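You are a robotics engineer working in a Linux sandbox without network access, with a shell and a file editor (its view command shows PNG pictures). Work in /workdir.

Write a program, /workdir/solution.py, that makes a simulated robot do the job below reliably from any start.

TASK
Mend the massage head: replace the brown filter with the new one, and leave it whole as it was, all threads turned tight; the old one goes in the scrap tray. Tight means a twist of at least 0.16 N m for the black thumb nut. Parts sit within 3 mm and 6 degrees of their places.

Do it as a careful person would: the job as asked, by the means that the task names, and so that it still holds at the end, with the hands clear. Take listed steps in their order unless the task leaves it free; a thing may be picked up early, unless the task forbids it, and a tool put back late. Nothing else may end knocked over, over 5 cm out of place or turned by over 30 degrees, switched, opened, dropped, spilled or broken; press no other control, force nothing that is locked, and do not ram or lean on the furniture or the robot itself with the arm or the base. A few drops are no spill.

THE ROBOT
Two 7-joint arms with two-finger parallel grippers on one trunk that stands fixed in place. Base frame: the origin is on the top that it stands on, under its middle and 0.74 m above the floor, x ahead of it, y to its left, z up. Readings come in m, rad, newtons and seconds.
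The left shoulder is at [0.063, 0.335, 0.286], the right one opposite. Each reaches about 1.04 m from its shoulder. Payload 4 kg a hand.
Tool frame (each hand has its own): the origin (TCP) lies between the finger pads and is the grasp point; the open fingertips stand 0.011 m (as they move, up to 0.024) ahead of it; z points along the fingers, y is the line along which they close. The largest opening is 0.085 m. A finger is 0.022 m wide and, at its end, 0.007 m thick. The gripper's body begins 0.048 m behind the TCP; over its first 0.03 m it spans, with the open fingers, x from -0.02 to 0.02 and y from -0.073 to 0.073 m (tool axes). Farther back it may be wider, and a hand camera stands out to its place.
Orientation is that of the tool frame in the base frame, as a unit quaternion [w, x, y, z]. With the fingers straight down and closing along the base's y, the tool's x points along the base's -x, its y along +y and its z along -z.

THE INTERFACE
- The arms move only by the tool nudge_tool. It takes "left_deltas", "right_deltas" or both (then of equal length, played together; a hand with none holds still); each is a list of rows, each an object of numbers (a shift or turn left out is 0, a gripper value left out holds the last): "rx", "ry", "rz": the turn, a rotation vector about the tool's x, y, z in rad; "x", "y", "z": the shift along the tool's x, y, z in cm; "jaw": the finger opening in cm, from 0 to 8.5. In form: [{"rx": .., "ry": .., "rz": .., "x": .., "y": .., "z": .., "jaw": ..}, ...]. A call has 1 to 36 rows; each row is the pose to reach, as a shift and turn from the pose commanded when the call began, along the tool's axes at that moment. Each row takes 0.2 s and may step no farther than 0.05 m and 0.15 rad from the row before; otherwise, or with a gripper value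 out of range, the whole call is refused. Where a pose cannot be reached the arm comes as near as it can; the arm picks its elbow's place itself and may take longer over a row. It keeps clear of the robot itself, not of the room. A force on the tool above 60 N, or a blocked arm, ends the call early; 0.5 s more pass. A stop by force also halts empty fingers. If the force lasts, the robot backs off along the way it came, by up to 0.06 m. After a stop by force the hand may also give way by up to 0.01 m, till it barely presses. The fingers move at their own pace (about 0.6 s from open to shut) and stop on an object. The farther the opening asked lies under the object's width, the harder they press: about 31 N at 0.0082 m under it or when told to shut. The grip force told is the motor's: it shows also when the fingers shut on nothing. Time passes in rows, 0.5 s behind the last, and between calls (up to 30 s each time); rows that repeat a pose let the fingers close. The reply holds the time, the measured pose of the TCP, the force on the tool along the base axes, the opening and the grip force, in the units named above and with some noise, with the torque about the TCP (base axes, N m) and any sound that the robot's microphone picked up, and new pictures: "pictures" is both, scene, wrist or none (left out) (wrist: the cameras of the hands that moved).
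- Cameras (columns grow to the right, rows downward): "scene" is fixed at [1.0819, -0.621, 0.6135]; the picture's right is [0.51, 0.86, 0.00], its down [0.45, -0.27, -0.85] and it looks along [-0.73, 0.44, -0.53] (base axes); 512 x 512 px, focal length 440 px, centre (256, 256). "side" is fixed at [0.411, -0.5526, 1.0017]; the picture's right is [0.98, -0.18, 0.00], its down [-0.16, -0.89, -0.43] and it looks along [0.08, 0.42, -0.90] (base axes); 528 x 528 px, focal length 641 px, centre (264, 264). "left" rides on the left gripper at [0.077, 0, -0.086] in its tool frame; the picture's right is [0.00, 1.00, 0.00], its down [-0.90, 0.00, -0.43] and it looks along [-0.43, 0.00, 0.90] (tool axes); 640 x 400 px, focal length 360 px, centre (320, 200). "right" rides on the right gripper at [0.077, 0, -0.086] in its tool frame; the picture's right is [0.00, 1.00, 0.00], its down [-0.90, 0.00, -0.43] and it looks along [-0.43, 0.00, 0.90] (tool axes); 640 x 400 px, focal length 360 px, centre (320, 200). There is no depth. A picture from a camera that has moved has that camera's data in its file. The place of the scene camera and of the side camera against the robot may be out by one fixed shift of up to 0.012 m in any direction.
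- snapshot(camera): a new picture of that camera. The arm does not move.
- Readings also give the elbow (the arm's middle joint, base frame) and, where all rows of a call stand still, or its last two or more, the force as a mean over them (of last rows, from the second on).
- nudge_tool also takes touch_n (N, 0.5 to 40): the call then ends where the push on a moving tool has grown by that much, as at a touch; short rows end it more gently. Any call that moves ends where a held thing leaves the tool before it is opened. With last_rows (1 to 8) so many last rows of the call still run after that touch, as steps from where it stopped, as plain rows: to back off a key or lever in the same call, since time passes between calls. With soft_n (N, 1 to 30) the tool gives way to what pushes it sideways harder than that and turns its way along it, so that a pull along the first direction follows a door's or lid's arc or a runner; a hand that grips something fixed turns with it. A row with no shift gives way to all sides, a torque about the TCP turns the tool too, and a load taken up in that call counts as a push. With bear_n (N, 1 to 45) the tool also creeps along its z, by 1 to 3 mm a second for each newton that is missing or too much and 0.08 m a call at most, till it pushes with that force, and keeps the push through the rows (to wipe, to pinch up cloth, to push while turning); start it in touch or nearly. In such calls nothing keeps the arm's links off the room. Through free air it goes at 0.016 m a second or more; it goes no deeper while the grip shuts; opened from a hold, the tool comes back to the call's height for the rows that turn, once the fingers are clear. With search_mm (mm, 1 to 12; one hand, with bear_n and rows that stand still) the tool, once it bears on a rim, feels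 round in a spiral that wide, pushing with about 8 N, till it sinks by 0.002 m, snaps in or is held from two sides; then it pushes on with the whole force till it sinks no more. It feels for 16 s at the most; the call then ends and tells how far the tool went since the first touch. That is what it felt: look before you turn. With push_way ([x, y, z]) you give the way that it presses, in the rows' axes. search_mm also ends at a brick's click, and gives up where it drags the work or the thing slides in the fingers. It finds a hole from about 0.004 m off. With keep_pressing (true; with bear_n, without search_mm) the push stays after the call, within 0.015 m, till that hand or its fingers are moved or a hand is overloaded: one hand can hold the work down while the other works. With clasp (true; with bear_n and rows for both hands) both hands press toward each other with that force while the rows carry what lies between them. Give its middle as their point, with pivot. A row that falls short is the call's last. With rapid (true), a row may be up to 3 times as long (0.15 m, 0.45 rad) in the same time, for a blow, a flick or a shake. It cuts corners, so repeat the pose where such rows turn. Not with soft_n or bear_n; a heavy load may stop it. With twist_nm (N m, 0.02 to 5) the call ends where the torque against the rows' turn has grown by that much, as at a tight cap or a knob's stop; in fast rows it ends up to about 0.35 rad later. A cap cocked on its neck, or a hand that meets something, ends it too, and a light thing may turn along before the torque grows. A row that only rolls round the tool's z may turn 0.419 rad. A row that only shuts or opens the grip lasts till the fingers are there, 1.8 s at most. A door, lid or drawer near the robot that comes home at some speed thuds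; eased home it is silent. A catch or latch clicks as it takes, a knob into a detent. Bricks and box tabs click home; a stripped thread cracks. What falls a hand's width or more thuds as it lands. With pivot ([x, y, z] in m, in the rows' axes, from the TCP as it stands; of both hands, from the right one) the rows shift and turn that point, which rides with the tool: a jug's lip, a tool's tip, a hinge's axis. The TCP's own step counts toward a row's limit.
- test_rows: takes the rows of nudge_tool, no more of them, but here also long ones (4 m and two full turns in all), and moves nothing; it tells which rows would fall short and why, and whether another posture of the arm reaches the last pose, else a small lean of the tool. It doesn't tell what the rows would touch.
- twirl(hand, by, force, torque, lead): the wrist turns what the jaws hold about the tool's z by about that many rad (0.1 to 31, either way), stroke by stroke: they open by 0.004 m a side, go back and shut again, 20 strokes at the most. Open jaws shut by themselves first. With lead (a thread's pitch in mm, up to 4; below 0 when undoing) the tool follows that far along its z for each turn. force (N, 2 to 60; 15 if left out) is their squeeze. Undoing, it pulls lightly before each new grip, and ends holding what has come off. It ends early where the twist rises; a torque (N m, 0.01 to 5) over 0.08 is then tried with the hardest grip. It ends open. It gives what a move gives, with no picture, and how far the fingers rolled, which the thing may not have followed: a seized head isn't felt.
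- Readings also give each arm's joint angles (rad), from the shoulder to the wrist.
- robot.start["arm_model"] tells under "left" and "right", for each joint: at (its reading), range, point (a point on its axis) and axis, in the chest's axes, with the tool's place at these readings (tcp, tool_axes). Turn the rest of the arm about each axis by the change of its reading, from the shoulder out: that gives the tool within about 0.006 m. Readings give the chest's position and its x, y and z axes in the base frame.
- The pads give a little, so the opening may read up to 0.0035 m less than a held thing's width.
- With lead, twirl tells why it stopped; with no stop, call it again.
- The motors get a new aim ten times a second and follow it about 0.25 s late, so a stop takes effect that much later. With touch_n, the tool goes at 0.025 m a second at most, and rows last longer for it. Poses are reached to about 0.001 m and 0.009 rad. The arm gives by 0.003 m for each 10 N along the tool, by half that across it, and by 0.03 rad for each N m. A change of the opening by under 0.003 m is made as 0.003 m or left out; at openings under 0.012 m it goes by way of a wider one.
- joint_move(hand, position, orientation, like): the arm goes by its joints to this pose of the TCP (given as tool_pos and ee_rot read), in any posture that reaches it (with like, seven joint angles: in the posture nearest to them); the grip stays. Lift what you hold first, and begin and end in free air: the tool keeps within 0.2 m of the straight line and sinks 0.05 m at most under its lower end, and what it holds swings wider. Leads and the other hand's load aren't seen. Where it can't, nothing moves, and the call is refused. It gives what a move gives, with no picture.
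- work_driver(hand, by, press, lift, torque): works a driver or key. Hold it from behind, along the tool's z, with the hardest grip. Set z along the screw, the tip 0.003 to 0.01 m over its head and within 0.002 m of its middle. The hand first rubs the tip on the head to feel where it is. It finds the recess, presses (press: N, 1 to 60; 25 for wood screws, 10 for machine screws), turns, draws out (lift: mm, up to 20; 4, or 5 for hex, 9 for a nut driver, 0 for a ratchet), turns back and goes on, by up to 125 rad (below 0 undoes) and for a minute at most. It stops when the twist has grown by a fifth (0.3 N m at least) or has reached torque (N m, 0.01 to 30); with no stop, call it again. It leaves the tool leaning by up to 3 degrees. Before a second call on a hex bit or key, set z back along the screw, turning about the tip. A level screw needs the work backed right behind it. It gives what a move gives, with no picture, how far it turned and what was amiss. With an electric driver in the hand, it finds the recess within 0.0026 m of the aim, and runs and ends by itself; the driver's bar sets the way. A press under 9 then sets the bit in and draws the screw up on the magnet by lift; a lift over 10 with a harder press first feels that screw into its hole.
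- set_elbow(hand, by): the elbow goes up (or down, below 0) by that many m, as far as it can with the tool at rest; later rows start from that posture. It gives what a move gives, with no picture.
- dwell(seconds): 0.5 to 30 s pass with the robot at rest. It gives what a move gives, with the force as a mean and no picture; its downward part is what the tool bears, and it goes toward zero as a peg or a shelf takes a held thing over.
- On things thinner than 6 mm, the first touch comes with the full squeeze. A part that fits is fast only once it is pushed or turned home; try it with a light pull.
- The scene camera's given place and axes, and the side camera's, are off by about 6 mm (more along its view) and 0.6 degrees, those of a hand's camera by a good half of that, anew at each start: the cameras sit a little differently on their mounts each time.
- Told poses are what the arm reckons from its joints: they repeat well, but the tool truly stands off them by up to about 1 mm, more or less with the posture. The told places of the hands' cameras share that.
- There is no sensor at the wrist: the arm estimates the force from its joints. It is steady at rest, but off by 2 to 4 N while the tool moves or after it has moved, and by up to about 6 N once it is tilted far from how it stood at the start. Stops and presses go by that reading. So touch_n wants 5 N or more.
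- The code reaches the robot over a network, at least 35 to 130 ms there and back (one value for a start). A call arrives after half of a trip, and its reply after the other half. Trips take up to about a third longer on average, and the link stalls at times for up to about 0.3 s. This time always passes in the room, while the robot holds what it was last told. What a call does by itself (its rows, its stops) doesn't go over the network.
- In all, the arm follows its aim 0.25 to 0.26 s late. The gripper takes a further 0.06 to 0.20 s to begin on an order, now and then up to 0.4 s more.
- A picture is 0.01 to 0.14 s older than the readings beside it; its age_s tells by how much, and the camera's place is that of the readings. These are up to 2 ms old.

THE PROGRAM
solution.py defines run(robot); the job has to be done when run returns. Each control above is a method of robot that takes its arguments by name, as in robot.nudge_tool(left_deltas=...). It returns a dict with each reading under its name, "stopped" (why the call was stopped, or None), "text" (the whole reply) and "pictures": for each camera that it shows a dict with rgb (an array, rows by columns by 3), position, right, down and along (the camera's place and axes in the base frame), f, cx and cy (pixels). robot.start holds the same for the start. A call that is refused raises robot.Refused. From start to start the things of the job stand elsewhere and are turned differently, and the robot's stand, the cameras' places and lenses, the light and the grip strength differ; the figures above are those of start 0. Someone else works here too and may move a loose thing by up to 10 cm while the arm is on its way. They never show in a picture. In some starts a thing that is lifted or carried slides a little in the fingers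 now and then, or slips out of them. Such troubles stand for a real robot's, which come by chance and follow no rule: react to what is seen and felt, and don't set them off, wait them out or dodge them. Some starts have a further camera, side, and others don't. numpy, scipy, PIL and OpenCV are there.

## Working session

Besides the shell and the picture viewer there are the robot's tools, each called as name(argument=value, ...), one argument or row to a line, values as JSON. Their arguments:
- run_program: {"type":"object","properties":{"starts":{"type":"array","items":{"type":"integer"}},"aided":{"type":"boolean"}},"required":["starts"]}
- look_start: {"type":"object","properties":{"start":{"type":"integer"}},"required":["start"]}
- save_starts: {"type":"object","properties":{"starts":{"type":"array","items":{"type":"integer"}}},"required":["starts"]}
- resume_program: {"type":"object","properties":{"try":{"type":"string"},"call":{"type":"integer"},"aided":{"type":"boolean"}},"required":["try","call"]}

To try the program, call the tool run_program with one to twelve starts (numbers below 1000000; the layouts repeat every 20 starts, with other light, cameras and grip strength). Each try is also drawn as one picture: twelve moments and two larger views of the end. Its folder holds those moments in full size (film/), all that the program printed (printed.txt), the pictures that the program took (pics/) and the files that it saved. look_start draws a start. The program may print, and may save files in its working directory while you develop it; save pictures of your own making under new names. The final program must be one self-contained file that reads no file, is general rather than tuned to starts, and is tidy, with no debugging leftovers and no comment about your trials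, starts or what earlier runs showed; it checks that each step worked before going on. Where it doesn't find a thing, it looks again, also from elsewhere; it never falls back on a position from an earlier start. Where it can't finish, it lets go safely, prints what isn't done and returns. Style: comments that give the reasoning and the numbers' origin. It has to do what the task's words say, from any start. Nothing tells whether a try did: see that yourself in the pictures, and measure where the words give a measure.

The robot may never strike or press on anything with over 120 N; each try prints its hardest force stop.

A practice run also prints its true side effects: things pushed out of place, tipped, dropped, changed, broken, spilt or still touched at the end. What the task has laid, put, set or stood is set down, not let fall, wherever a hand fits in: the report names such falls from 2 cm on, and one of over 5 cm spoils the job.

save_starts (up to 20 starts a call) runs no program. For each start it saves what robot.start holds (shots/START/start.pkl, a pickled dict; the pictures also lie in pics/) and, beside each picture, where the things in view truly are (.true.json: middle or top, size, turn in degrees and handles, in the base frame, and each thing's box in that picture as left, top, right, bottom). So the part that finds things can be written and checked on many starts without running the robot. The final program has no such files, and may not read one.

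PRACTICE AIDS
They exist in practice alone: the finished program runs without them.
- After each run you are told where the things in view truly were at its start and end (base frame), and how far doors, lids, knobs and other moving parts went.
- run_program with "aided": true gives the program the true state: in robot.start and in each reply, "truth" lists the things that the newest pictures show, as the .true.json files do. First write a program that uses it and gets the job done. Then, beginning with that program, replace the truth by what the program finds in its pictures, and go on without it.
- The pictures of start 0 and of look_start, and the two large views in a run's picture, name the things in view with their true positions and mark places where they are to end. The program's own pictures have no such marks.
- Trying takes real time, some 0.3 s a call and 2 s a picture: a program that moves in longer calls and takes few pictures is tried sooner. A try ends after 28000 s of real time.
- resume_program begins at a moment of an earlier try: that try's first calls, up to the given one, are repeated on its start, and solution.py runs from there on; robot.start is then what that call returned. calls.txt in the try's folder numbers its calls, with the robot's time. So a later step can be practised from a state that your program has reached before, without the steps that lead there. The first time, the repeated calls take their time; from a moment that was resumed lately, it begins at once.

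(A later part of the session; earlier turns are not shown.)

```bash
cd /workdir && sed -n 1420,1609p solution.py; sed -n 115,152p runs/049_start7314/calls.txt; ls runs/049_start7314/pics | grep png | tr '\n' ' '
```

```text
        """Sees that the part lies at its place on the base."""
        view = self.picture()
        self.confirm(view, base)
        self.confirm(view, part, 4 * MM)
        if apart(part.pose, base.pose @ place) > tolerance:
            part.sure = False
            raise Setback(f'the {part.name} lies askew')

    # The nuts.

    def on_nut(self, nut, wrist):
        """The tool's pose on a seated nut with the last joint at that angle."""
        return (pose(*nut.pose[:3, 3], self.arm.bearing(nut.pose) + wrist) @ nut.holds[0][0]
                @ DOWN @ pose(z=-TIP))

    def grip_nut(self, nut, wrist):
        self.find(self.housing)
        self.fly(hover(self.on_nut(nut, wrist)), KNOB + GAP)
        view = self.picture()
        self.confirm(view, self.housing)
        nut.seated = nut.sure = self.fit(view, nut, nut.pose, nut.spans(4 * MM, 0))[1] > SURE
        if not nut.seated:
            raise Setback('the thumb nut is not on its stud')
        self.close_on(nut, self.on_nut(nut, wrist), KNOB)

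    def regrip_nut(self, nut, wrist, opening):
        """Opens, turns back to that angle of the wrist and shuts again."""
        arm, goal = self.arm, self.on_nut(nut, wrist)
        poses = [arm.aim, *arm.rolled(goal, 0.25), goal]
        stopped = arm.play(poses, {0: KNOB + GAP, len(poses) - 1: opening})
        if stopped or abs(arm.read('grip_width') - KNOB) > 3.5 * MM:
            raise Setback(stopped or 'the fingers lost the thumb nut')

    def lift_of(self, nut):
        return nut.pose[2, 3] - (self.housing.pose @ nut.seat)[2, 3]

    def spin(self, nut, sense):
        """One quick stroke on a loose nut, up (1) or down (-1) along its thread."""
        # A light grip lets the pads slide, so that the stroke doesn't drag the housing about.
        self.regrip_nut(nut, -sense * STROKE / 2, KNOB - 4.5 * MM)
        rise = sense * PITCH * STROKE / (2 * PI)
        nut.pose = raised(nut.pose, rise)
        stopped = self.arm.play(self.arm.rolled(self.on_nut(nut, sense * STROKE / 2), 0.25, rise))
        if stopped:
            raise Setback(stopped)

    def wrench(self, angle, step, **options):
        """Turns the gripped nut slowly, clockwise above 0, and presses the housing down by it."""
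        return self.arm.play(self.arm.rolled(self.arm.aim @ pose(yaw=angle), step),
                             bear_n=PRESS, **options)

    def twist_let_go(self):
        """Opens the jaws and returns the clockwise twist that they held, in N m.

        The arm's torque reading is off after any move but steady at rest, so its change counts.
        """
        arm, held = self.arm, self.arm.read('moment')[2]
        arm.jaws(KNOB + GAP)
        twist = held - arm.read('moment')[2]
        # Only in free air does it show how deep the press has left the commanded pose.
        arm.move(raised(arm.aim, 7 * MM))
        arm.aim = at_height(arm.aim, arm.tool[2, 3])
        return twist

    def unscrew(self, nut):
        """Turns the nut off its stud and lays it aside."""
        if nut.seated:
            self.grip_nut(nut, -STROKE / 2)
            # Its clamping ends within half of this slow turn; under a press it could jump.
            stopped = self.arm.play(self.arm.rolled(self.arm.aim @ pose(yaw=-0.6), 0.08))
            if stopped or self.twist_let_go() < -SNUG:
                raise Setback('the thumb nut has not come loose')
            self.spin(nut, 1)
            while self.lift_of(nut) < THREAD - PITCH / 2:
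                self.spin(nut, 1)
            nut.pose = raised(self.housing.pose @ nut.seat, THREAD)
            self.regrip_nut(nut, -STROKE / 2, 0)
            self.arm.play(self.arm.rolled(self.on_nut(nut, 0), 0.25))
            self.lift(nut, inv(nut.pose) @ self.on_nut(nut, 0), KNOB)
        self.park(nut)

    def screw_on(self, nut):
        """Sets the nut on its stud, runs it down and turns it until it holds the twist wanted."""
        if not nut.seated:
            self.seat(nut)
        self.grip_nut(nut, STROKE / 2)
        while self.lift_of(nut) > 1.7 * PITCH:      # no quick stroke may reach the frame
            self.spin(nut, -1)
        nut.pose, wrist, twists = self.housing.pose @ nut.seat, -PI, [0]
        while min(twists[-2:]) < TIGHT:             # twice in a row, so that it is no fluke
            if len(twists) > 24:
                raise Setback('the thumb nut does not get tight')
            wrist = wrist if wrist > (-1 if twists[-1] < SNUG else -2.4) else 1.7
            self.regrip_nut(nut, wrist, 0)
            # A stop by twist comes late and lets the arm relax, so it only finds the seat.
            # From there each 0.1 rad adds about 0.05 N m.
            if twists[-1] >= SNUG or self.wrench(wrist + 1.7, 0.1, twist_nm=TIGHT):
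                self.wrench(0.1, 0.04)
            wrist = self.arm.wrist(self.arm.tool)
            # Fingers that have slid down onto the frame feel its friction as well.
            rubbing = self.arm.tool[2, 3] < self.on_nut(nut, 0)[2, 3] - 4 * MM
            twists.append(min(self.twist_let_go(), SNUG if rubbing else np.inf))
        self.let_go(KNOB)
        # Seen aslant, a nut that stood 3 mm too high would seem 2 mm off its stud.
        self.check_place(nut, self.housing, nut.seat, 2 * MM)

    # The whole of it.

    def prepare(self):
        self.survey()
        for part in (self.frame, *self.rollers, *self.nuts):    # the largest has the first choice
            self.reserve(part)

    def inspect(self):
        """A last look at the old filter in the tray and at all that shows of the head."""
        if not self.old.sure:
            self.scrap(self.old)
        self.find(self.tray)
        self.look_at(self.tray.pose, CLOSE)
        self.check_place(self.old, self.tray, TRAY_FLOOR, 0.02)
        self.find(self.housing)
        self.look_at(self.frame.pose, CLOSE)
        for part in (self.frame, *self.rollers, *self.nuts):
            self.check_place(part, self.housing, part.seat, 3 * MM)

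    def steps(self):
        """Rows of: what the step does in words, its method and that method's arguments."""
        nuts, rollers = list(enumerate(self.nuts, 1)), list(enumerate(self.rollers, 1))
        return [('find the things', self.prepare),
                *((f'unscrew nut {k}', self.unscrew, nut) for k, nut in nuts),
                ('take off the frame', self.park, self.frame),
                *((f'take out roller {k}', self.park, roller) for k, roller in rollers),
                ('lay the brown filter in the tray', self.scrap, self.old),
                ('put in the new filter', self.seat, self.new),
                *((f'put back roller {k}', self.seat, roller) for k, roller in rollers),
                ('put back the frame', self.seat, self.frame),
                *((f'screw nut {k} on tight', self.screw_on, nut) for k, nut in nuts),
                ('check the result', self.inspect)]

    def recover(self):
        """Gets the hand clear after a setback, and notes a part that it has lost."""
        arm = self.arm
        if self.dropped():
            self.held.pose, self.held.sure, self.held = arm.tool @ inv(self.grip), False, None
        if not self.held and arm.read('grasp_force') > 5:
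            arm.jaws(arm.read('grip_width') + GAP)
        if arm.aim[2, 3] < TRAVEL - 5 * MM:
            arm.play(arm.path([at_height(arm.aim, TRAVEL)], 0.01))
        if arm.cramped:
            arm.rise(arm.bearing(self.board.pose), 0.)

    def attempt(self, step, *arguments):
        for _ in range(8):
            try:
                return step(*arguments)
            except (Setback, self.robot.Refused) as setback:
                reason = str(setback).rstrip('.')
                print(f'Setback: {reason}.')
                self.recover()
        raise Stuck(reason)

    def withdraw(self):
        """Sets down what is still held, at its spot or else right below, and lifts the hand."""
        arm, errors = self.arm, (Stuck, Setback, self.robot.Refused)
        with suppress(*errors):
            if self.held:
                self.park(self.held)
        with suppress(*errors):
            self.recover()
            if self.held:
                arm.move(at_height(arm.aim, TRAVEL))
                self.settle(at_height(arm.aim, TIP), TIP + 2 * MM)
                self.let_go(self.width)
            arm.move(at_height(arm.aim, 0.3))


def run(robot):
    job = Job(robot)
    steps = job.steps()
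    try:
        job.choose_arm()
        while steps:
            job.attempt(*steps[0][1:])
            steps.pop(0)
        print('Done: the new filter is in, both nuts are tight and the old filter is in the tray.')
    except (Stuck, robot.Refused) as reason:
        print(f'Stopped: {reason}. Not done: {", ".join(step[0] for step in steps)}.')
    finally:
        if job.arm:
            job.withdraw()
115 332.8 s snapshot
116 334.7 s nudge_tool
117 335.6 s nudge_tool
118 338.2 s nudge_tool
119 339.1 s nudge_tool
120 340.9 s nudge_tool
121 340.9 s snapshot
122 346.4 s nudge_tool
123 346.4 s snapshot
124 348.0 s nudge_tool
125 352.0 s nudge_tool
126 353.1 s nudge_tool
127 354.3 s nudge_tool
128 355.4 s nudge_tool
129 356.6 s nudge_tool
130 358.7 s nudge_tool
131 358.8 s snapshot
132 360.7 s nudge_tool
133 361.7 s nudge_tool
134 364.2 s nudge_tool
135 365.1 s nudge_tool
136 366.9 s nudge_tool
137 367.0 s snapshot
138 369.0 s nudge_tool
139 369.1 s snapshot
140 370.6 s nudge_tool
141 375.6 s nudge_tool
142 376.7 s nudge_tool
143 377.7 s nudge_tool
144 378.8 s nudge_tool
145 380.2 s nudge_tool
146 383.3 s nudge_tool
147 383.4 s snapshot
148 385.4 s nudge_tool
149 386.4 s nudge_tool
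150 388.6 s nudge_tool
151 389.6 s nudge_tool
152 392.0 s nudge_tool
000_left.png 000_right.png 000_scene.png 000_side.png 008_left.png 010_left.png 013_left.png 015_left.png 018_left.png 020_left.png 023_left.png 025_left.png 028_left.png 067_left.png 074_left.png 077_left.png 111_left.png 117_left.png 119_left.png 128_left.png 134_left.png 136_left.png 145_left.png 152_left.png 154_left.png 162_left.png 169_left.png 171_left.png 180_left.png 187_left.png 189_left.png 192_left.png 194_left.png 196_left.png 198_left.png 200_left.png 202_left.png 204_left.png 207_left.png 209_left.png 211_left.png 213_left.png 219_left.png 221_left.png 223_left.png 225_left.png 227_left.png 229_left.png 232_left.png 234_left.png 236_left.png 238_left.png 240_left.png 242_left.png 245_left.png 247_left.png 249_left.png 251_left.png 253_left.png 255_left.png 257_left.png 265_left.png 267_left.png 269_left.png 271_left.png 280_left.png 287_left.png 289_left.png 291_left.png 293_left.png 295_left.png 305_left.png 311_left.png 313_left.png 321_left.png 327_left.png 329_left.png 338_left.png 344_left.png 347_left.png 356_left.png 362_left.png 364_left.png 374_left.png 380_left.png 382_left.png 391_left.png 397_left.png 400_left.png 448_left.png 450_left.png 457_left.png 459_left.png 461_left.png 463_left.png 471_left.png 478_left.png 480_left.png 518_left.png 520_left.png 521_left.png 523_left.png 524_left.png 525_left.png 526_left.png 527_left.png 528_left.png 
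```

```bash
cd /workdir && python3 - <<'E'
from PIL import Image, ImageDraw
d='runs/049_start7314/pics/'
ids=[169,171,180,187,189,192,200,213,219,223,236,251,257,265,267,269,271,280,287,289]
W,H=400,250
im=Image.new('RGB',(W*4,H*5))
for k,i in enumerate(ids):
    p=Image.open(f'{d}{i:03d}_left.png').convert('RGB').resize((W,H))
    ImageDraw.Draw(p).text((4,4),str(i),fill=(255,0,0))
    im.paste(p,(W*(k%4),H*(k//4)))
im.save('/tmp/m7314.png')
E
```

```text
(no output)
```

View /tmp/m7314.png

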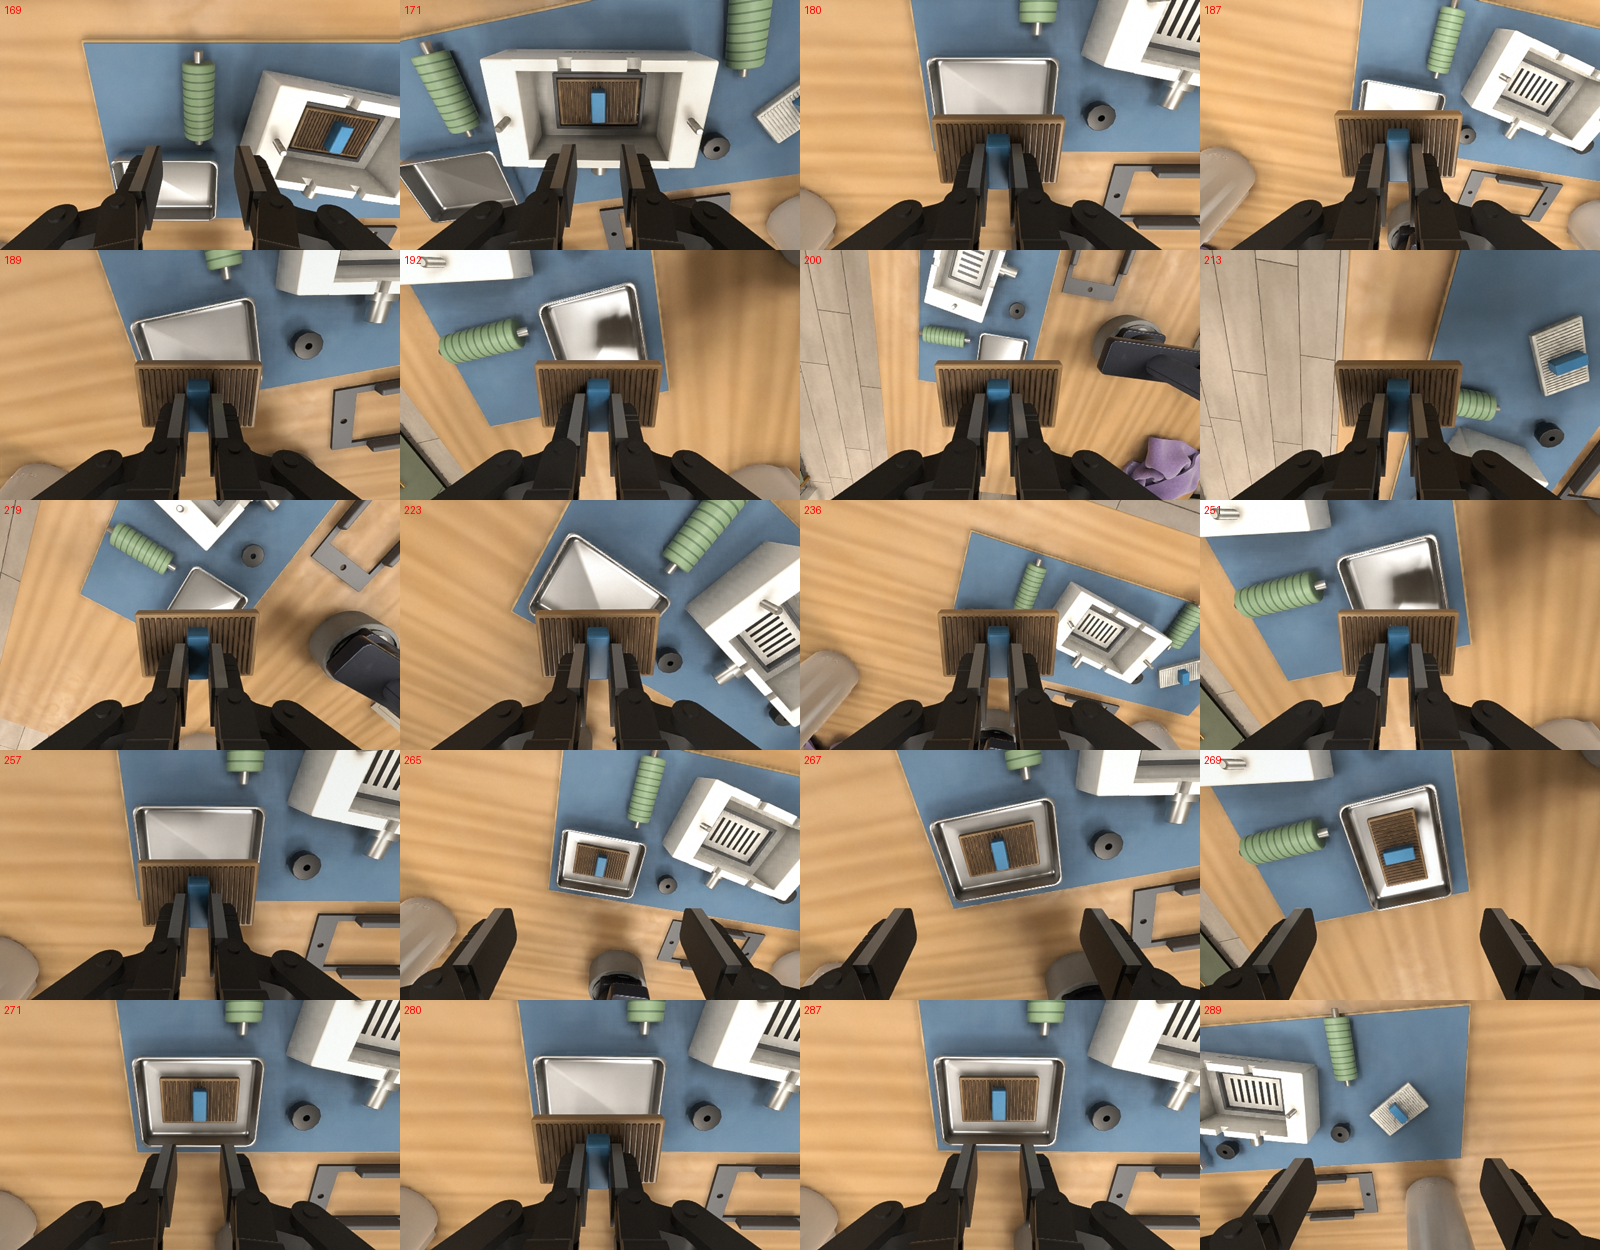

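```bash
cd /workdir && sed -n 790,1075p solution.py
```

```text
        self.housing = Part('massage head', HOUSING, [(PLAIN, 164, 90)], 45 * MM)
        self.tray = Part('scrap tray', TRAY, [(PLAIN, 106, 82)], 20 * MM)
        self.nuts = [make_nut(x) for x in (-70, 70)]
        self.frame = make_frame()
        self.rollers = [make_roller(x) for x in (-24, 24)]
        self.old = make_filter('brown filter', BROWN, True)
        self.new = make_filter('new filter', PLAIN, False)
        self.parts = [self.board, self.housing, self.tray, *self.nuts, self.frame, *self.rollers,
                      self.old, self.new]
        for part in self.parts:
            part.pose, part.sure = part.seat if part.seated else np.eye(4), part.seated

    def group(self, part):
        """The part and what moves with it."""
        return [part] + [p for p in self.parts if p.seated and part is self.housing]

    def bodies(self, part, T):
        return moved(T @ inv(part.pose), [p.body for p in self.group(part)])

    def others(self, part):
        return [p.body for p in self.parts if p not in self.group(part)
                and p.sure and (self.housing.sure or not p.seated)]

    def note(self, part, T):
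        for member, (_, place) in zip(self.group(part), self.bodies(part, T)):
            member.pose = place
        part.sure = True

    def resting(self, part, T):
        """T made level and brought down onto the board or the table."""
        over_board = (np.abs((inv(self.board.pose) @ T)[:2, 3]) < BOARD.high[:2]).all()
        return pose(*T[:2, 3], BOARD_TOP * over_board + part.ride, yaw_of(T))

    def possible(self, part, T):
        """Whether the part can be at T: not where its like is, in another thing or in the table."""
        bulk = carried(T, part.shape.bulk)
        return (bulk[:, 2] > -2 * MM).all() and all(
            shape.holds(carried(inv(place), bulk)).sum() <= 0.03 * len(bulk)
            and (shape is not part.shape or apart(T, place) > 0.015)
            for shape, place in self.others(part) if shape is not BOARD)

    # Looking.

    def snapshot(self, camera):
        return self.robot.snapshot(camera=camera)['pictures'][camera]

    def picture(self):
        arm = self.arm
        view = View(self.snapshot(arm.hand), self.mount, self.cast)
        view.mask_fingers(arm.tool, arm.read('grip_width'))
        if self.held:
            self.held.pose = arm.tool @ inv(self.grip)
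        return view

    def fly(self, T, opening=None):
        """Goes up, across and down to T; with a part so slowly that it would land upright."""
        arm = self.arm
        arm.move(at_height(arm.aim, max(arm.aim[2, 3], TRAVEL)), at_height(T, max(T[2, 3], TRAVEL)),
                 T, opening=opening, step=0.02 if self.held else 0.04)

    def viewpoint(self, target, height, heading):
        """The tool pose from which the camera, aslant by 25 degrees, has the target mid-picture."""
        T = pose(*target[:3, 3], heading) @ pose(0.42 * height, 0, height) @ DOWN @ inv(CAMERA)
        return at_height(T, max(T[2, 3], TRAVEL))

    def look_at(self, target, height, earlier=()):
        """A picture from as near that viewpoint as the arm gets, and away from earlier views."""
        arm, options = self.arm, []
        for wrist in np.linspace(-2.4, 2.4, 13):
            ideal = self.viewpoint(target, height, arm.bearing(target) + wrist)
            for x, y in product(np.linspace(-0.24, 0.24, 13), repeat=2):
                T = ideal @ pose(x, y)
                effort = abs(arm.wrist(T) - arm.wrist(arm.aim)) + 0.5 * abs(arm.wrist(T))
                repeats = sum(apart(T @ CAMERA, view.camera) < 0.1 for view in earlier)
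                options.append((np.hypot(x, y) + 0.015 * effort + repeats, T))
        options.sort(key=lambda option: option[0])
        T = next((T for _, T in options if arm.reaches(T, 0.015)), None)
        if T is None:
            raise Setback('there is no view of that place within reach')
        self.fly(T, None if self.held else WIDEST)
        return self.picture()

    def fit(self, view, part, T, spans, fine_spans=0, about=None):
        """The part's best pose within the spans of T, and the share of edges that confirm it."""
        about = level(T) if about is None else about
        others = self.others(part)
        rough = sweep(view, self.bodies(part, T), others, about, spans)
        fine, share, _ = refine([view], self.bodies(part, rough @ T), others, rough @ about,
                                np.add(spans, fine_spans))
        return fine @ rough @ T, share

    def confirm(self, view, part, shift=8 * MM, yaw=0.06):
        """Corrects the pose of a part that should be about where it was."""
        T, share = self.fit(view, part, part.pose, part.spans(shift, yaw))
        # Edges still match after a slide along them, so a fair match must have no better rival.
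        for spans in ((0.05, MM), (MM, 0.05)) if SURE < share < CERTAIN else ():
            rival, more = self.fit(view, part, T, (*spans, 0, 0, 0, 0), part.spans(MM, 0.03))
            if more > share + 0.05 and apart(rival, T) > 4 * MM and self.possible(part, rival):
                share = 0
        part.sure = share > SURE
        if not part.sure:
            raise Setback(f'the {part.name} is not where it was expected')
        self.note(part, T)

    def detect(self, views, part, middle, reach):
        """The pose, if any, at which wide views show the part lying flat: by colour, then edges."""
        top = pose(*middle[:2, 3], BOARD_TOP + part.ride + part.face)
        found, best = [], 0.8 * SURE    # a hint is enough, as a close look follows
        for view in views:
            for _, T in lookalikes([view], part.pattern, top, reach):
                if best < CERTAIN and self.in_sight(view, part, self.resting(part, T)):
                    T, share = self.fit(view, part, self.resting(part, T), part.spans(0.016, 0.15),
                                        part.spans(0, 0, 5 * MM))
                    flat = self.resting(part, T)
                    if (share > best and abs(flat[2, 3] - T[2, 3]) < 0.015
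                            and self.in_sight(view, part, flat) and self.possible(part, flat)):
                        found, best = [flat], share
        return found

    def in_sight(self, view, part, T):
        """Whether enough of the part would show to judge by; a free one shows 40 to 80 %."""
        points, _ = view.edges([(part.shape, T)], self.others(part))
        return len(points) > 0.3 * len(part.shape.creases)

    def recognise(self, views, part, middle, reach):
        """The best (share of edges, pose) in close views for a part that may lie in any way."""
        others, best = self.others(part), (0, middle)
        guesses = [self.fit(view, part, middle, part.spans(0.012, 0.1))[0] for view in views]
        if part.paints:
            taken = [carried(T, shape.middle) for shape, T in others if shape is part.shape]
            guesses += hunt(views, part.shape, part.paints, middle, reach, taken)
        for T in guesses:
            motion, share, _ = refine(views, self.bodies(part, T), others, T,
                                      part.spans(4 * MM, 0.1, 4 * MM, 0.1))
            T = part.squared(motion @ T)
            if (share > best[0] and self.possible(part, T)
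                    and sum(self.in_sight(view, part, T) for view in views) > 1
                    and (not part.paints or self.painted(views, part, T))):
                best = share, T
        return best

    def painted(self, views, part, T):
        """Whether the thing at T has the part's main colour; only that tells the filters apart."""
        bulk = part.shape.bulk[part.shape.solids[0].holds(part.shape.bulk)]
        shares = np.max([sample(view.colours, view.project(carried(T, bulk))).mean(0)
                         for view in views], 0)
        # Grey walls may hide more than half of it, but nothing brown stands in the way.
        return shares[part.paints[0]] > 0.3 and (part is not self.new or shares[BROWN] < 0.15)

    def examine(self, part, middle, reach):
        """Looks for the part round `middle` from two sides, or from more while in doubt."""
        views, share = [self.look_at(middle, CLOSE)], 0
        while share < CERTAIN and len(views) < 3 + (share > SURE):
            views.append(self.look_at(middle, CLOSE, views))
            share, T = self.recognise(views, part, middle, reach)
            middle = T if share > SURE else middle
        flat = self.resting(part, T)
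        if share > SURE and np.abs(carried(T - flat, part.shape.creases[:, 0])).max() < 3 * MM:
            self.note(part, flat)
        elif share > (SURE + CERTAIN) / 2:  # among so many free poses a false one matches better
            self.note(part, T)
        return part.sure

    def leads(self, part):
        """Yields (pose, reach) of places worth a close look, as more and wider views show them."""
        last, views = self.resting(part, part.pose), []
        for height, reach in ((0.3, 0.16), (0.3, 0.25), (0.4, 0.4), (0.4, 0.5)):
            views.append(self.look_at(last, height, views))
            yield from product(self.detect(views[-1:], part, last, reach), [0.02])
            if len(views) == 1:         # it may have tumbled, or fallen onto or into something
                yield raised(last, 0.03), 0.1
        yield from product(self.detect(self.scan(), part, self.board.pose, 0.45), [0.02])
        for _, T in lookalikes(views + self.overview, part.pattern, raised(last, part.face), 0.5):
            if self.possible(part, self.resting(part, T)):
                yield self.resting(part, T), 0.04
        if part.holds:
            yield from ((raised(base.pose, 0.02), 0.08) for base in (self.housing, self.tray))

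    def find(self, part):
        """Makes sure of a part's pose."""
        if not (part.sure or any(self.examine(part, *lead) for lead in self.leads(part))):
            raise Stuck(f'the {part.name} cannot be found')

    # Getting to know the bench.

    def scan(self):
        """Three overlapping pictures along the board."""
        self.overview = [self.look_at(self.board.pose @ pose(x), 0.35) for x in (0, 0.18, -0.18)]
        return self.overview

    def choose_arm(self):
        """Finds the board, gives the work to the arm that suits it and parks the other."""
        arms = [Arm(self.robot, hand) for hand in REST]
        cameras = self.robot.start['pictures']
        pictures = cameras.values()
        for bearings in (None, (0.2, -1.0), (-0.6, -0.4), (0.4, 0.4)):
            if bearings:                # not in sight yet: clear the view and look round
                for arm, bearing in zip(arms, bearings):
                    arm.rise(bearing, 0.)
                pictures = [self.snapshot(name) for name in cameras]
            found = []
            for warmth in (0, 0.15, -0.15, 0.3):    # the cast of the light isn't known yet
                views = [View(picture, cast=(warmth, 0)) for picture in pictures]
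                found += lookalikes(views, self.board.pattern, pose(0.4, 0, BOARD_TOP), 0.75)
            if found:
                break
        else:
            raise Stuck('the board cannot be found')
        self.board.pose = T = at_height(max(found, key=lambda match: match[0])[1], 0)
        # An upright hand works from 0.25 to 0.7 m from its shoulder; the middle suits it best.
        self.arm, idle = sorted(arms, key=lambda arm: abs(apart(arm.shoulder, T) - 0.45))
        idle.rise(REST[idle.hand], np.clip(idle.wrist(idle.aim), -2.4, 2.4))
        self.arm.rise(self.arm.bearing(T), 0.)

    def balance(self):
        """Learns the colour cast of the hand camera and the light from the board's blue."""
        view = self.look_at(self.board.pose, 0.35)
        grid = np.mgrid[-1:1:50j, -1:1:20j, 1:2].reshape(3, -1).T * BOARD.high
        pixels = view.project(carried(self.board.pose, grid))
        hues = sample(view.hues, pixels)[sample(view.clear, pixels) > 0.99]
        # The things on the board hide less than half of it, and all of them are warmer.
        self.cast = np.median(hues[hues[:, 0] <= np.median(hues[:, 0])], 0) - BOARD_HUES

    def survey(self):
        """Finds the things on the board."""
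        board, head = self.board, self.housing
        self.balance()
        found = self.detect(self.scan(), head, board.pose, 0.3)
        while not found:
            if len(self.overview) > 5:
                raise Stuck('the massage head cannot be found')
            self.overview.append(self.look_at(board.pose, 0.4, self.overview))
            found = self.detect(self.overview[-1:], head, board.pose, 0.4)
        self.note(head, *found)
        self.calibrate()
        for view in self.overview:
            view.camera = view.told @ self.mount
        found = lookalikes(self.overview, board.pattern, raised(board.pose, BOARD_TOP), 0.45)
        T, spans = at_height(found[0][1] if found else board.pose, 0), board.spans(0.02, 0.06)
        for view in self.overview:
            T = self.fit(view, board, T, spans)[0]
        self.note(board, refine(self.overview, [(BOARD, T)], [], T, spans)[0] @ T)
        for part in (self.tray, self.new):
            part.pose, part.sure = board.pose, False
            for T in self.detect(self.overview, part, board.pose, 0.4):
                self.note(part, T)
            self.find(part)
        self.new.sure = False           # it may lie aslant over the board's edge

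    def calibrate(self):
        """Learns how the hand camera truly sits, from four views of the head all round it."""
        head, views, places = self.housing, [], []
        for wrist, aside in ((-PI / 2, 0), (0, 0.05), (0, -0.05), (PI / 2, 0)):
            heading = self.arm.bearing(head.pose) + wrist
            self.fly(self.viewpoint(self.frame.pose, 0.17, heading) @ pose(y=aside))
            views.append(self.picture())
            places.append(self.fit(views[-1], head, head.pose, head.spans(0.014, 0.02, 5 * MM))[0])
        # A camera shifted by d on its mount shows the head shifted by -d along the camera's axes.
        A = np.vstack([np.c_[np.eye(3, 2), -view.camera[:3, :3]] for view in views])
        b = np.concatenate([raised(T, -BOARD_TOP)[:3, 3] for T in places])
        x, y, *shift = np.linalg.lstsq(A, b, rcond=None)[0]
        for view in views:
            view.camera = view.camera @ pose(*shift)
        T = pose(x, y, BOARD_TOP, yaw_of(places[0]))
        motion, share, rest = refine(views, self.bodies(head, T), [], T, head.spans(5 * MM, 0.05),
                                     [3 * MM] * 3 + [0.006] * 3)
        if share < SURE:
            raise Setback('the views of the massage head disagree')
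        self.mount = self.mount @ pose(*shift) @ rest
        self.note(head, motion @ T)


# ---------------------------------------------------------------------------------------------
# The job.

GAP = 12 * MM               # by which the jaws open wider than a part; more would meet the walls
STEEP = 0.9                 # rad: leaning farther, the hand would set its camera on the table
PITCH = 1 * MM              # of the M6 studs
THREAD = 6 * MM             # how far a nut travels on its stud
STROKE = 5 * PI / 3         # ten of the nut's twelve flats, and inside the last joint's range
PRESS = 9                   # N on a nut; without it the loose housing turns along
SNUG = 0.1                  # N m: twice what a freely running nut reads at most
TIGHT = 1.5 * 0.16          # N m: what the task asks for, and the error of a reading on top
CLASH = 100                 # the cost of a clash, above that of any lean or detour
TRAY_FLOOR = pose(z=4 * MM)
# Corners of the hand behind its fingers, measured in side views: the camera, the bar behind it,
```

```bash
cd /workdir && ls && ls src && cat mkfinal.py && ls *.sh 2>/dev/null; sed -n 1,330p solution.py
```

```text
__pycache__
ed.py
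final.py
final_035.py
final_040.py
keep
lg
lib0.py
ll
lw.py
mkfinal.py
mont.py
ov.py
pics
py
rect.py
rep.py
runs
shots
sl.py
solution.py
src
src_023
src_034
src_039
src_041
src_048
start0
summ.py
tags.py
tmp
tw.py
vt.py
10_geometry.py
20_shapes.py
30_vision.py
40_parts.py
50_arm.py
60_bench.py
70_job.py
aided.py
aided2.py
arm0.py
cyc.py
dev.py
force.py
inject.py
import glob, re
text = '\n\n\n'.join(open(f).read().strip('\n') for f in sorted(glob.glob('src/[1-7]0_*.py'))) + '\n'
text = re.sub(r'\n{4,}', '\n\n\n', text)
open('solution.py', 'w').write(text)
open('final.py', 'w').write(text)
"""Replaces the filter of a massage head.

The head is a stack: housing, filter, two rollers, sealing frame and two thumb nuts. One arm takes
it apart from the top, lays each part aside on a free place, puts the brown filter in the scrap
tray, builds the stack up again round the new filter and turns both nuts tight.

The seats leave about 1 mm of play, less than the cameras' stated places are off. So the hand
camera is calibrated on the head itself, and every pose comes from fitting a model of the thing to
the edges in a close picture, taken just before the fingers go down. Each step checks its result.
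If that fails, the hand is cleared, the part is searched for and the step is done again.
"""

from contextlib import suppress
from dataclasses import dataclass
from functools import cached_property
from itertools import islice, product

import cv2
import numpy as np
from scipy.spatial.transform import Rotation

PI = np.pi
MM = 0.001
inv = np.linalg.inv
norm = np.linalg.norm


# ---------------------------------------------------------------------------------------------
# Poses: 4 x 4 matrices in the base frame, in metres.

def pose(x=0., y=0., z=0., yaw=0.):
    T = np.eye(4)
    T[:2, :2] = [[np.cos(yaw), -np.sin(yaw)], [np.sin(yaw), np.cos(yaw)]]
    T[:3, 3] = x, y, z
    return T


def turn(x=0., y=0., z=0.):
    T = np.eye(4)
    T[:3, :3] = Rotation.from_rotvec([x, y, z]).as_matrix()
    return T


def wrap(angle, period=2 * PI):
    return (angle + period / 2) % period - period / 2


def yaw_of(T):
    """The heading of the x axis, taken from y so that a lean about y leaves it alone."""
    up = np.sign(T[2, 2])
    return np.arctan2(-up * T[0, 1], up * T[1, 1])


def tilt_of(tool):
    """The angle between a tool's fingers and straight down."""
    return np.arccos(np.clip(-tool[2, 2], -1, 1))


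def rotvec_of(T):
    return Rotation.from_matrix(T[:3, :3]).as_rotvec()


def raised(T, by):
    return pose(z=by) @ T


def at_height(T, z):
    return raised(T, z - T[2, 3])


def level(T):
    return pose(*T[:3, 3], yaw_of(T))


def apart(A, B):
    """The distance of two poses as seen from above."""
    return norm(A[:2, 3] - B[:2, 3])


def carried(T, points):
    return points @ T[:3, :3].T + T[:3, 3]


DOWN = turn(x=PI)           # fingers straight down, the camera on the side of the heading


# ---------------------------------------------------------------------------------------------
# The parts as boxes and rods. Sizes are given in mm, as measured in rectified pictures.

SPACING = 2 * MM            # between sample points on an edge: about 5 px in a close view
OVERCUT = 1e-6              # so that rounding leaves no skin over a cut that ends flush


class Box:
    def __init__(self, length, width, bottom, top, x=0, y=0, cut=False):
        self.middle = np.array([x, y, (bottom + top) / 2]) * MM
        self.half = np.array([length, width, top - bottom]) / 2 * MM + OVERCUT * cut
        self.cut = cut

    def holds(self, points):
        return (np.abs(points - self.middle) < self.half).all(-1)

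    def creases(self):
        """Rows of: a point on an edge, its tangent, the normals of the two faces."""
        for k in range(3):
            along, a, b = np.roll(np.eye(3), -k, 0)
            count = int(2 * self.half[k] / SPACING)
            for u, v in ((a, b), (a, -b), (-a, b), (-a, -b)):
                for s in (2 * np.arange(count) + 1) / max(count, 1) - 1:
                    yield self.middle + self.half * (u + v + s * along), along, u, v

    def limbs(self, eye):
        return ()


class Rod:
    """A cylinder from `start` to `end` along z or, if level, along y at that height.

    Rounded ends show their edge `blunt` inside the mantle.
    """

    def __init__(self, diameter, start, end, x=0, level=None, blunt=0, cut=False):
        middle = (start + end) / 2 * MM
        self.place = (pose(x * MM, 0, middle) if level is None
                      else pose(x * MM, middle, level * MM) @ turn(x=PI / 2))
        self.mantle, self.radius = diameter / 2 * MM, (diameter / 2 - blunt) * MM
        self.half, self.cut = (end - start) / 2 * MM + OVERCUT * cut, cut

    def holds(self, points):
        x, y, z = np.moveaxis(carried(inv(self.place), points), -1, 0)
        return (np.abs(z) < self.half) & (x * x + y * y < self.radius ** 2)

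    def _radial(self, angle):
        return self.place[:3, :2] @ [np.cos(angle), np.sin(angle)]

    def creases(self):
        axis, middle = self.place[:3, 2:].T
        for angle in np.arange(0, 2 * PI, 0.7 * SPACING / self.radius):
            out = self._radial(angle)
            for end in (axis, -axis):
                yield middle + self.radius * out + self.half * end, np.cross(axis, out), out, end

    def limbs(self, eye):
        """Like creases, for the two lines along which the mantle turns away from the eye."""
        axis, middle = self.place[:3, 2:].T
        x, y, _ = carried(inv(self.place), eye)
        if self.cut or np.hypot(x, y) <= self.mantle:
            return
        for side in (1, -1):
            out = self._radial(np.arctan2(y, x) + side * np.arccos(self.mantle / np.hypot(x, y)))
            for s in np.arange(SPACING / 2 - self.half, self.half, 0.7 * SPACING):
                yield middle + self.mantle * out + s * axis, axis, out, out


class Shape:
    """Solids added or cut away in their order."""

    def __init__(self, *solids):
        self.solids = solids
        rows = np.array([row for solid in solids for row in solid.creases()])
        # Of four probes round a true edge one or three lie in the material; two mean a flat face.
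        probes = [self.holds(rows[:, 0] + 0.2 * MM * (a * rows[:, 2] + b * rows[:, 3]))
                  for a in (1, -1) for b in (1, -1)]
        self.creases = rows[np.sum(probes, 0) % 2 == 1]
        self.low, self.high = self.creases[:, 0].min(0), self.creases[:, 0].max(0)
        self.middle = (self.low + self.high) / 2
        # Points in the material, 1.5 mm inside its bounds so that mere contact is no overlap.
        # Sheet metal is too thin for that, so its edges stand in.
        cloud = self.middle + (self.high - self.low - 3 * MM) * np.random.default_rng(0).uniform(
            -0.5, 0.5, (2000, 3))
        inside = self.holds(cloud)
        self.bulk = cloud[inside] if inside.any() else self.creases[:, 0]

    def holds(self, points):
        inside = np.zeros(points.shape[:-1], bool)
        for solid in self.solids:
            inside[solid.holds(points)] = not solid.cut
        return inside

    def hides(self, rays):
        """Which rays (rows of points) pass through the material."""
        near = ((rays > self.low) & (rays < self.high)).all(-1)
        near[near] = self.holds(rays[near])
        return near.any(-1)

    def edges(self, eye):
        limbs = np.reshape([row for solid in self.solids for row in solid.limbs(eye)], (-1, 4, 3))
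        rows = np.concatenate([self.creases, limbs])
        return rows[:, 0], rows[:, 1]


# Each origin lies in the middle of the underside, the roller's on its axle.
BOARD = Shape(Box(519, 219, 7.5, 8))                                # its blue top
HOUSING = Shape(
    Box(163, 90, 0, 52), Box(116, 74, 8, 52, cut=True),
    *(Box(9.5, 8, 42.5, 52, x, y, cut=True) for x in (-24, 24) for y in (-41, 41)),  # axle slots
    Box(81.4, 53, 8, 15), Box(75.4, 47, 8, 15, cut=True),           # rim round the filter
    *(Rod(5.8, 52, 69.4, x) for x in (-70, 70)))                    # studs
FRAME = Shape(
    Box(164, 90, 0, 5), Box(116.4, 74.4, 0, 5, cut=True),
    *(Box(79, 7.5, 5, 17.5, y=y) for y in (-41, 41)),               # rails
    *(Rod(8, 0, 5, x, cut=True) for x in (-70, 70)))
NUT = Shape(Rod(25.6, 8, 20), Rod(16, 0, 8), Rod(6.4, 0, 20, cut=True))
ROLLER = Shape(Rod(28, -34.3, 34.3, level=0, blunt=0.7),
               Rod(7.7, 34.3, 44.2, level=0), Rod(7.7, -44.2, -34.3, level=0))
FILTER = Shape(Box(72, 43.7, 0, 7.1), Box(11.7, 27.3, 7.1, 21.6))
# Of the mirroring tray only the rim and the floor show dependable edges.
TRAY = Shape(Box(107, 83, 22, 23.5), Box(104.5, 79.5, 22, 23.5, cut=True), Box(96.5, 71, 3, 4))
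# In the fingers' way there is more: the tray's sloping walls, and a spout on one side of the head.
OBSTACLES = {TRAY: Shape(Box(112, 87, 0, 23), Box(96, 71, 4, 23, cut=True)),
             HOUSING: Shape(Box(16, 142, 12, 28), *HOUSING.solids)}


# ---------------------------------------------------------------------------------------------
# Pictures, and fitting the shapes to their edges.

TIP = 23.5 * MM             # the fingertips ahead of the TCP at openings up to 4 cm
WIDEST = 0.085              # the jaws' largest opening
FAINT = 0.02                # gradient of the faintest edge that counts, ten times the grain's
RAY = np.r_[0.7, 1.5, np.arange(2.5, 110, 2.5)] * MM    # steps thinner than the thinnest wall

PLAIN, GROUND, BLUE, BROWN, GREEN, BLACK = range(6)


def drawn_back(opening):
    """How far the fingertips stay behind TIP, as the fingers swing out on their links."""
    return 12.5 * MM * (opening / WIDEST) ** 3


class View:
    """A picture with its camera's pose; `mount` corrects that pose, and `cast` the hues."""

    def __init__(self, picture, mount=np.eye(4), cast=(0, 0)):
        self.rgb = np.asarray(picture['rgb'], np.float32)
        self.f = picture['f']
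        self.centre = np.array([picture['cx'], picture['cy']]) - 0.5
        self.told = pose(*picture['position'])
        axes = np.transpose([picture[name] for name in ('right', 'down', 'along')])
        self.told[:3, :3] = Rotation.from_matrix(axes).as_matrix()
        self.camera = self.told @ mount
        self.clear = np.pad(np.ones(np.subtract(self.rgb.shape[:2], 8), np.float32), 4)
        # The square root gives edges on the black nuts as much weight as those on bright metal.
        self.tone = cv2.GaussianBlur(np.sqrt(self.rgb / 255), (0, 0), 0.7)
        gy, gx = np.gradient(self.tone, axis=(0, 1))
        xx, yy, xy = (gx * gx).sum(2), (gy * gy).sum(2), (gx * gy).sum(2)
        # Cosine and sine of twice the gradient's direction, fading out where there is no edge.
        self.grain = np.dstack([xx - yy, 2 * xy]) / (xx + yy + FAINT ** 2)[..., None]
        red, green, blue = np.moveaxis(2 * np.log(self.tone + 0.01), 2, 0)
        # Red burns out on wood and on white, where it is as far above green as green above blue.
        burnt = cv2.blur(np.float32(self.rgb[..., 0] > 250), (3, 3)) > 0.4
        red[burnt] = np.maximum(red, 2 * green - blue)[burnt]
        self.hues = np.dstack([red - blue, green - (red + blue) / 2])
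        # Without a cast, warmth is -0.3 on the board, 0.15 on grey and green and 0.65 on the
        # wood, and the rollers' greenness is 0.2. The limits lie midway.
        warmth, greenness = np.moveaxis(self.hues - cast, 2, 0)
        cold, warm = (warmth < -0.08) & ~burnt, warmth > 0.45
        plain = ~cold & ~warm
        self.colours = np.float32(np.dstack(
            [plain, ~plain, cold, warm, plain & (greenness > 0.11),
             plain * np.clip(2 * (np.median(green) - green), 0, 1)]))

    def mask_fingers(self, tool, opening):
        """Blanks out each finger: its pad, and the links that spread to the gripper's body."""
        tool = tool @ pose(z=-drawn_back(opening))
        inner = opening / 2 / MM
        pad = [(11.5, inner + y, z) for y in (-0.5, 9) for z in (24, -15)]
        link = [(7.5, inner + 13, 13), (7.5, inner + 4, 13), (14, inner + 3, -25),
                (14, inner + 19, -15), (14, inner + 19, -25)]
        lever = [(20, inner + 3, -16), (20, inner + 18, -16), (20, 6, -60), (20, 22, -60)]
        outer = [(15, inner + 19, -19), (15, inner + 32, -19), (15, 73, -50), (15, 22, -60)]
        for side in (1, -1):
            for corners in (pad, link, lever, outer):
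                points = np.array([(s * x, side * y, z) for x, y, z in corners for s in (1, -1)])
                outline = self.project(carried(tool, points * MM)).astype(np.int32)
                cv2.fillConvexPoly(self.clear, cv2.convexHull(outline), 0)

    def project(self, points, camera=None):
        local = carried(inv(self.camera if camera is None else camera), points)
        return self.centre + self.f * local[..., :2] / np.maximum(local[..., 2:], 0.01)

    def edges(self, bodies, others):
        """The points on the bodies' edges that this view can see, and their normals in it."""
        eye = self.camera[:3, 3]
        found = [(T, *shape.edges(carried(inv(T), eye))) for shape, T in bodies]
        points = np.concatenate([carried(T, p) for T, p, _ in found])
        tangents = np.concatenate([t @ T[:3, :3].T for T, _, t in found])
        toward = (eye - points) / norm(eye - points, axis=1, keepdims=True)
        # An edge that points at the eye shrinks to a dot and has no direction.
        seen = (sample(self.clear, self.project(points)) > 0.99) & (
            np.abs((toward * tangents).sum(1)) < 0.94)
        for shape, T in [*bodies, *others]:
            rays = points[seen, None] + toward[seen, None] * RAY[:, None]
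            seen[seen] = ~shape.hides(carried(inv(T), rays))
        points, tangents = points[seen], tangents[seen]
        du, dv = (self.project(points + 0.1 * MM * tangents) - self.project(points)).T
        return points, np.c_[-dv, du] / np.hypot(du, dv)[:, None]

    def alignment(self, pixels, normals):
        """From 1 where the picture has a clear edge with that normal to -1 where one crosses."""
        nx, ny = normals.T
        return (sample(self.grain, pixels) * np.c_[nx * nx - ny * ny, 2 * nx * ny]).sum(-1)

    @cached_property
    def gaps(self):
        """For eight directions, how far each pixel is from an edge that runs that way."""
        edge = cv2.Canny(np.uint8(255 * self.tone), 30, 50, L2gradient=True) * self.clear > 0
        way = np.arctan2(self.grain[..., 1], self.grain[..., 0]) / 2 + PI / 2
        return np.array([cv2.distanceTransform(
            np.uint8(~edge | (np.abs(wrap(way - k * PI / 8, PI)) > PI / 9)), cv2.DIST_L2, 3)
            for k in range(8)])

    def match(self, pixels, normals, reach):
        """How far along each normal the likeliest edge lies (px); NaN where there is none."""
        steps = np.arange(-reach - 1, reach + 1.1, 0.5)
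        line = pixels[:, None] + normals[:, None] * steps[:, None]
        aside = normals[:, None, ::-1] * [1, -1]
        profile = np.mean([sample(self.tone, line + k * aside) for k in (-1.5, 0, 1.5)], 0)
        slope = norm(profile[:, 2:] - profile[:, :-2], axis=2)
        before, here, after = slope[:, :-2], slope[:, 1:-1], slope[:, 2:]
        peak = (here > before) & (here >= after) & (here > FAINT)
        where = steps[2:-2] + 0.25 * (after - before) / np.maximum(2 * here - before - after, 1e-6)
        best = np.argmax(peak * np.sqrt(here) * np.exp(-(steps[2:-2] / reach) ** 2), 1)
        return np.where(peak.any(1), where[np.arange(len(best)), best], np.nan)


def sample(image, pixels):
    grid = pixels.astype(np.float32).reshape(len(pixels), -1, 2)
    values = cv2.remap(image, grid, None, cv2.INTER_LINEAR)
    return values.reshape(pixels.shape[:-1] + image.shape[2:])
```

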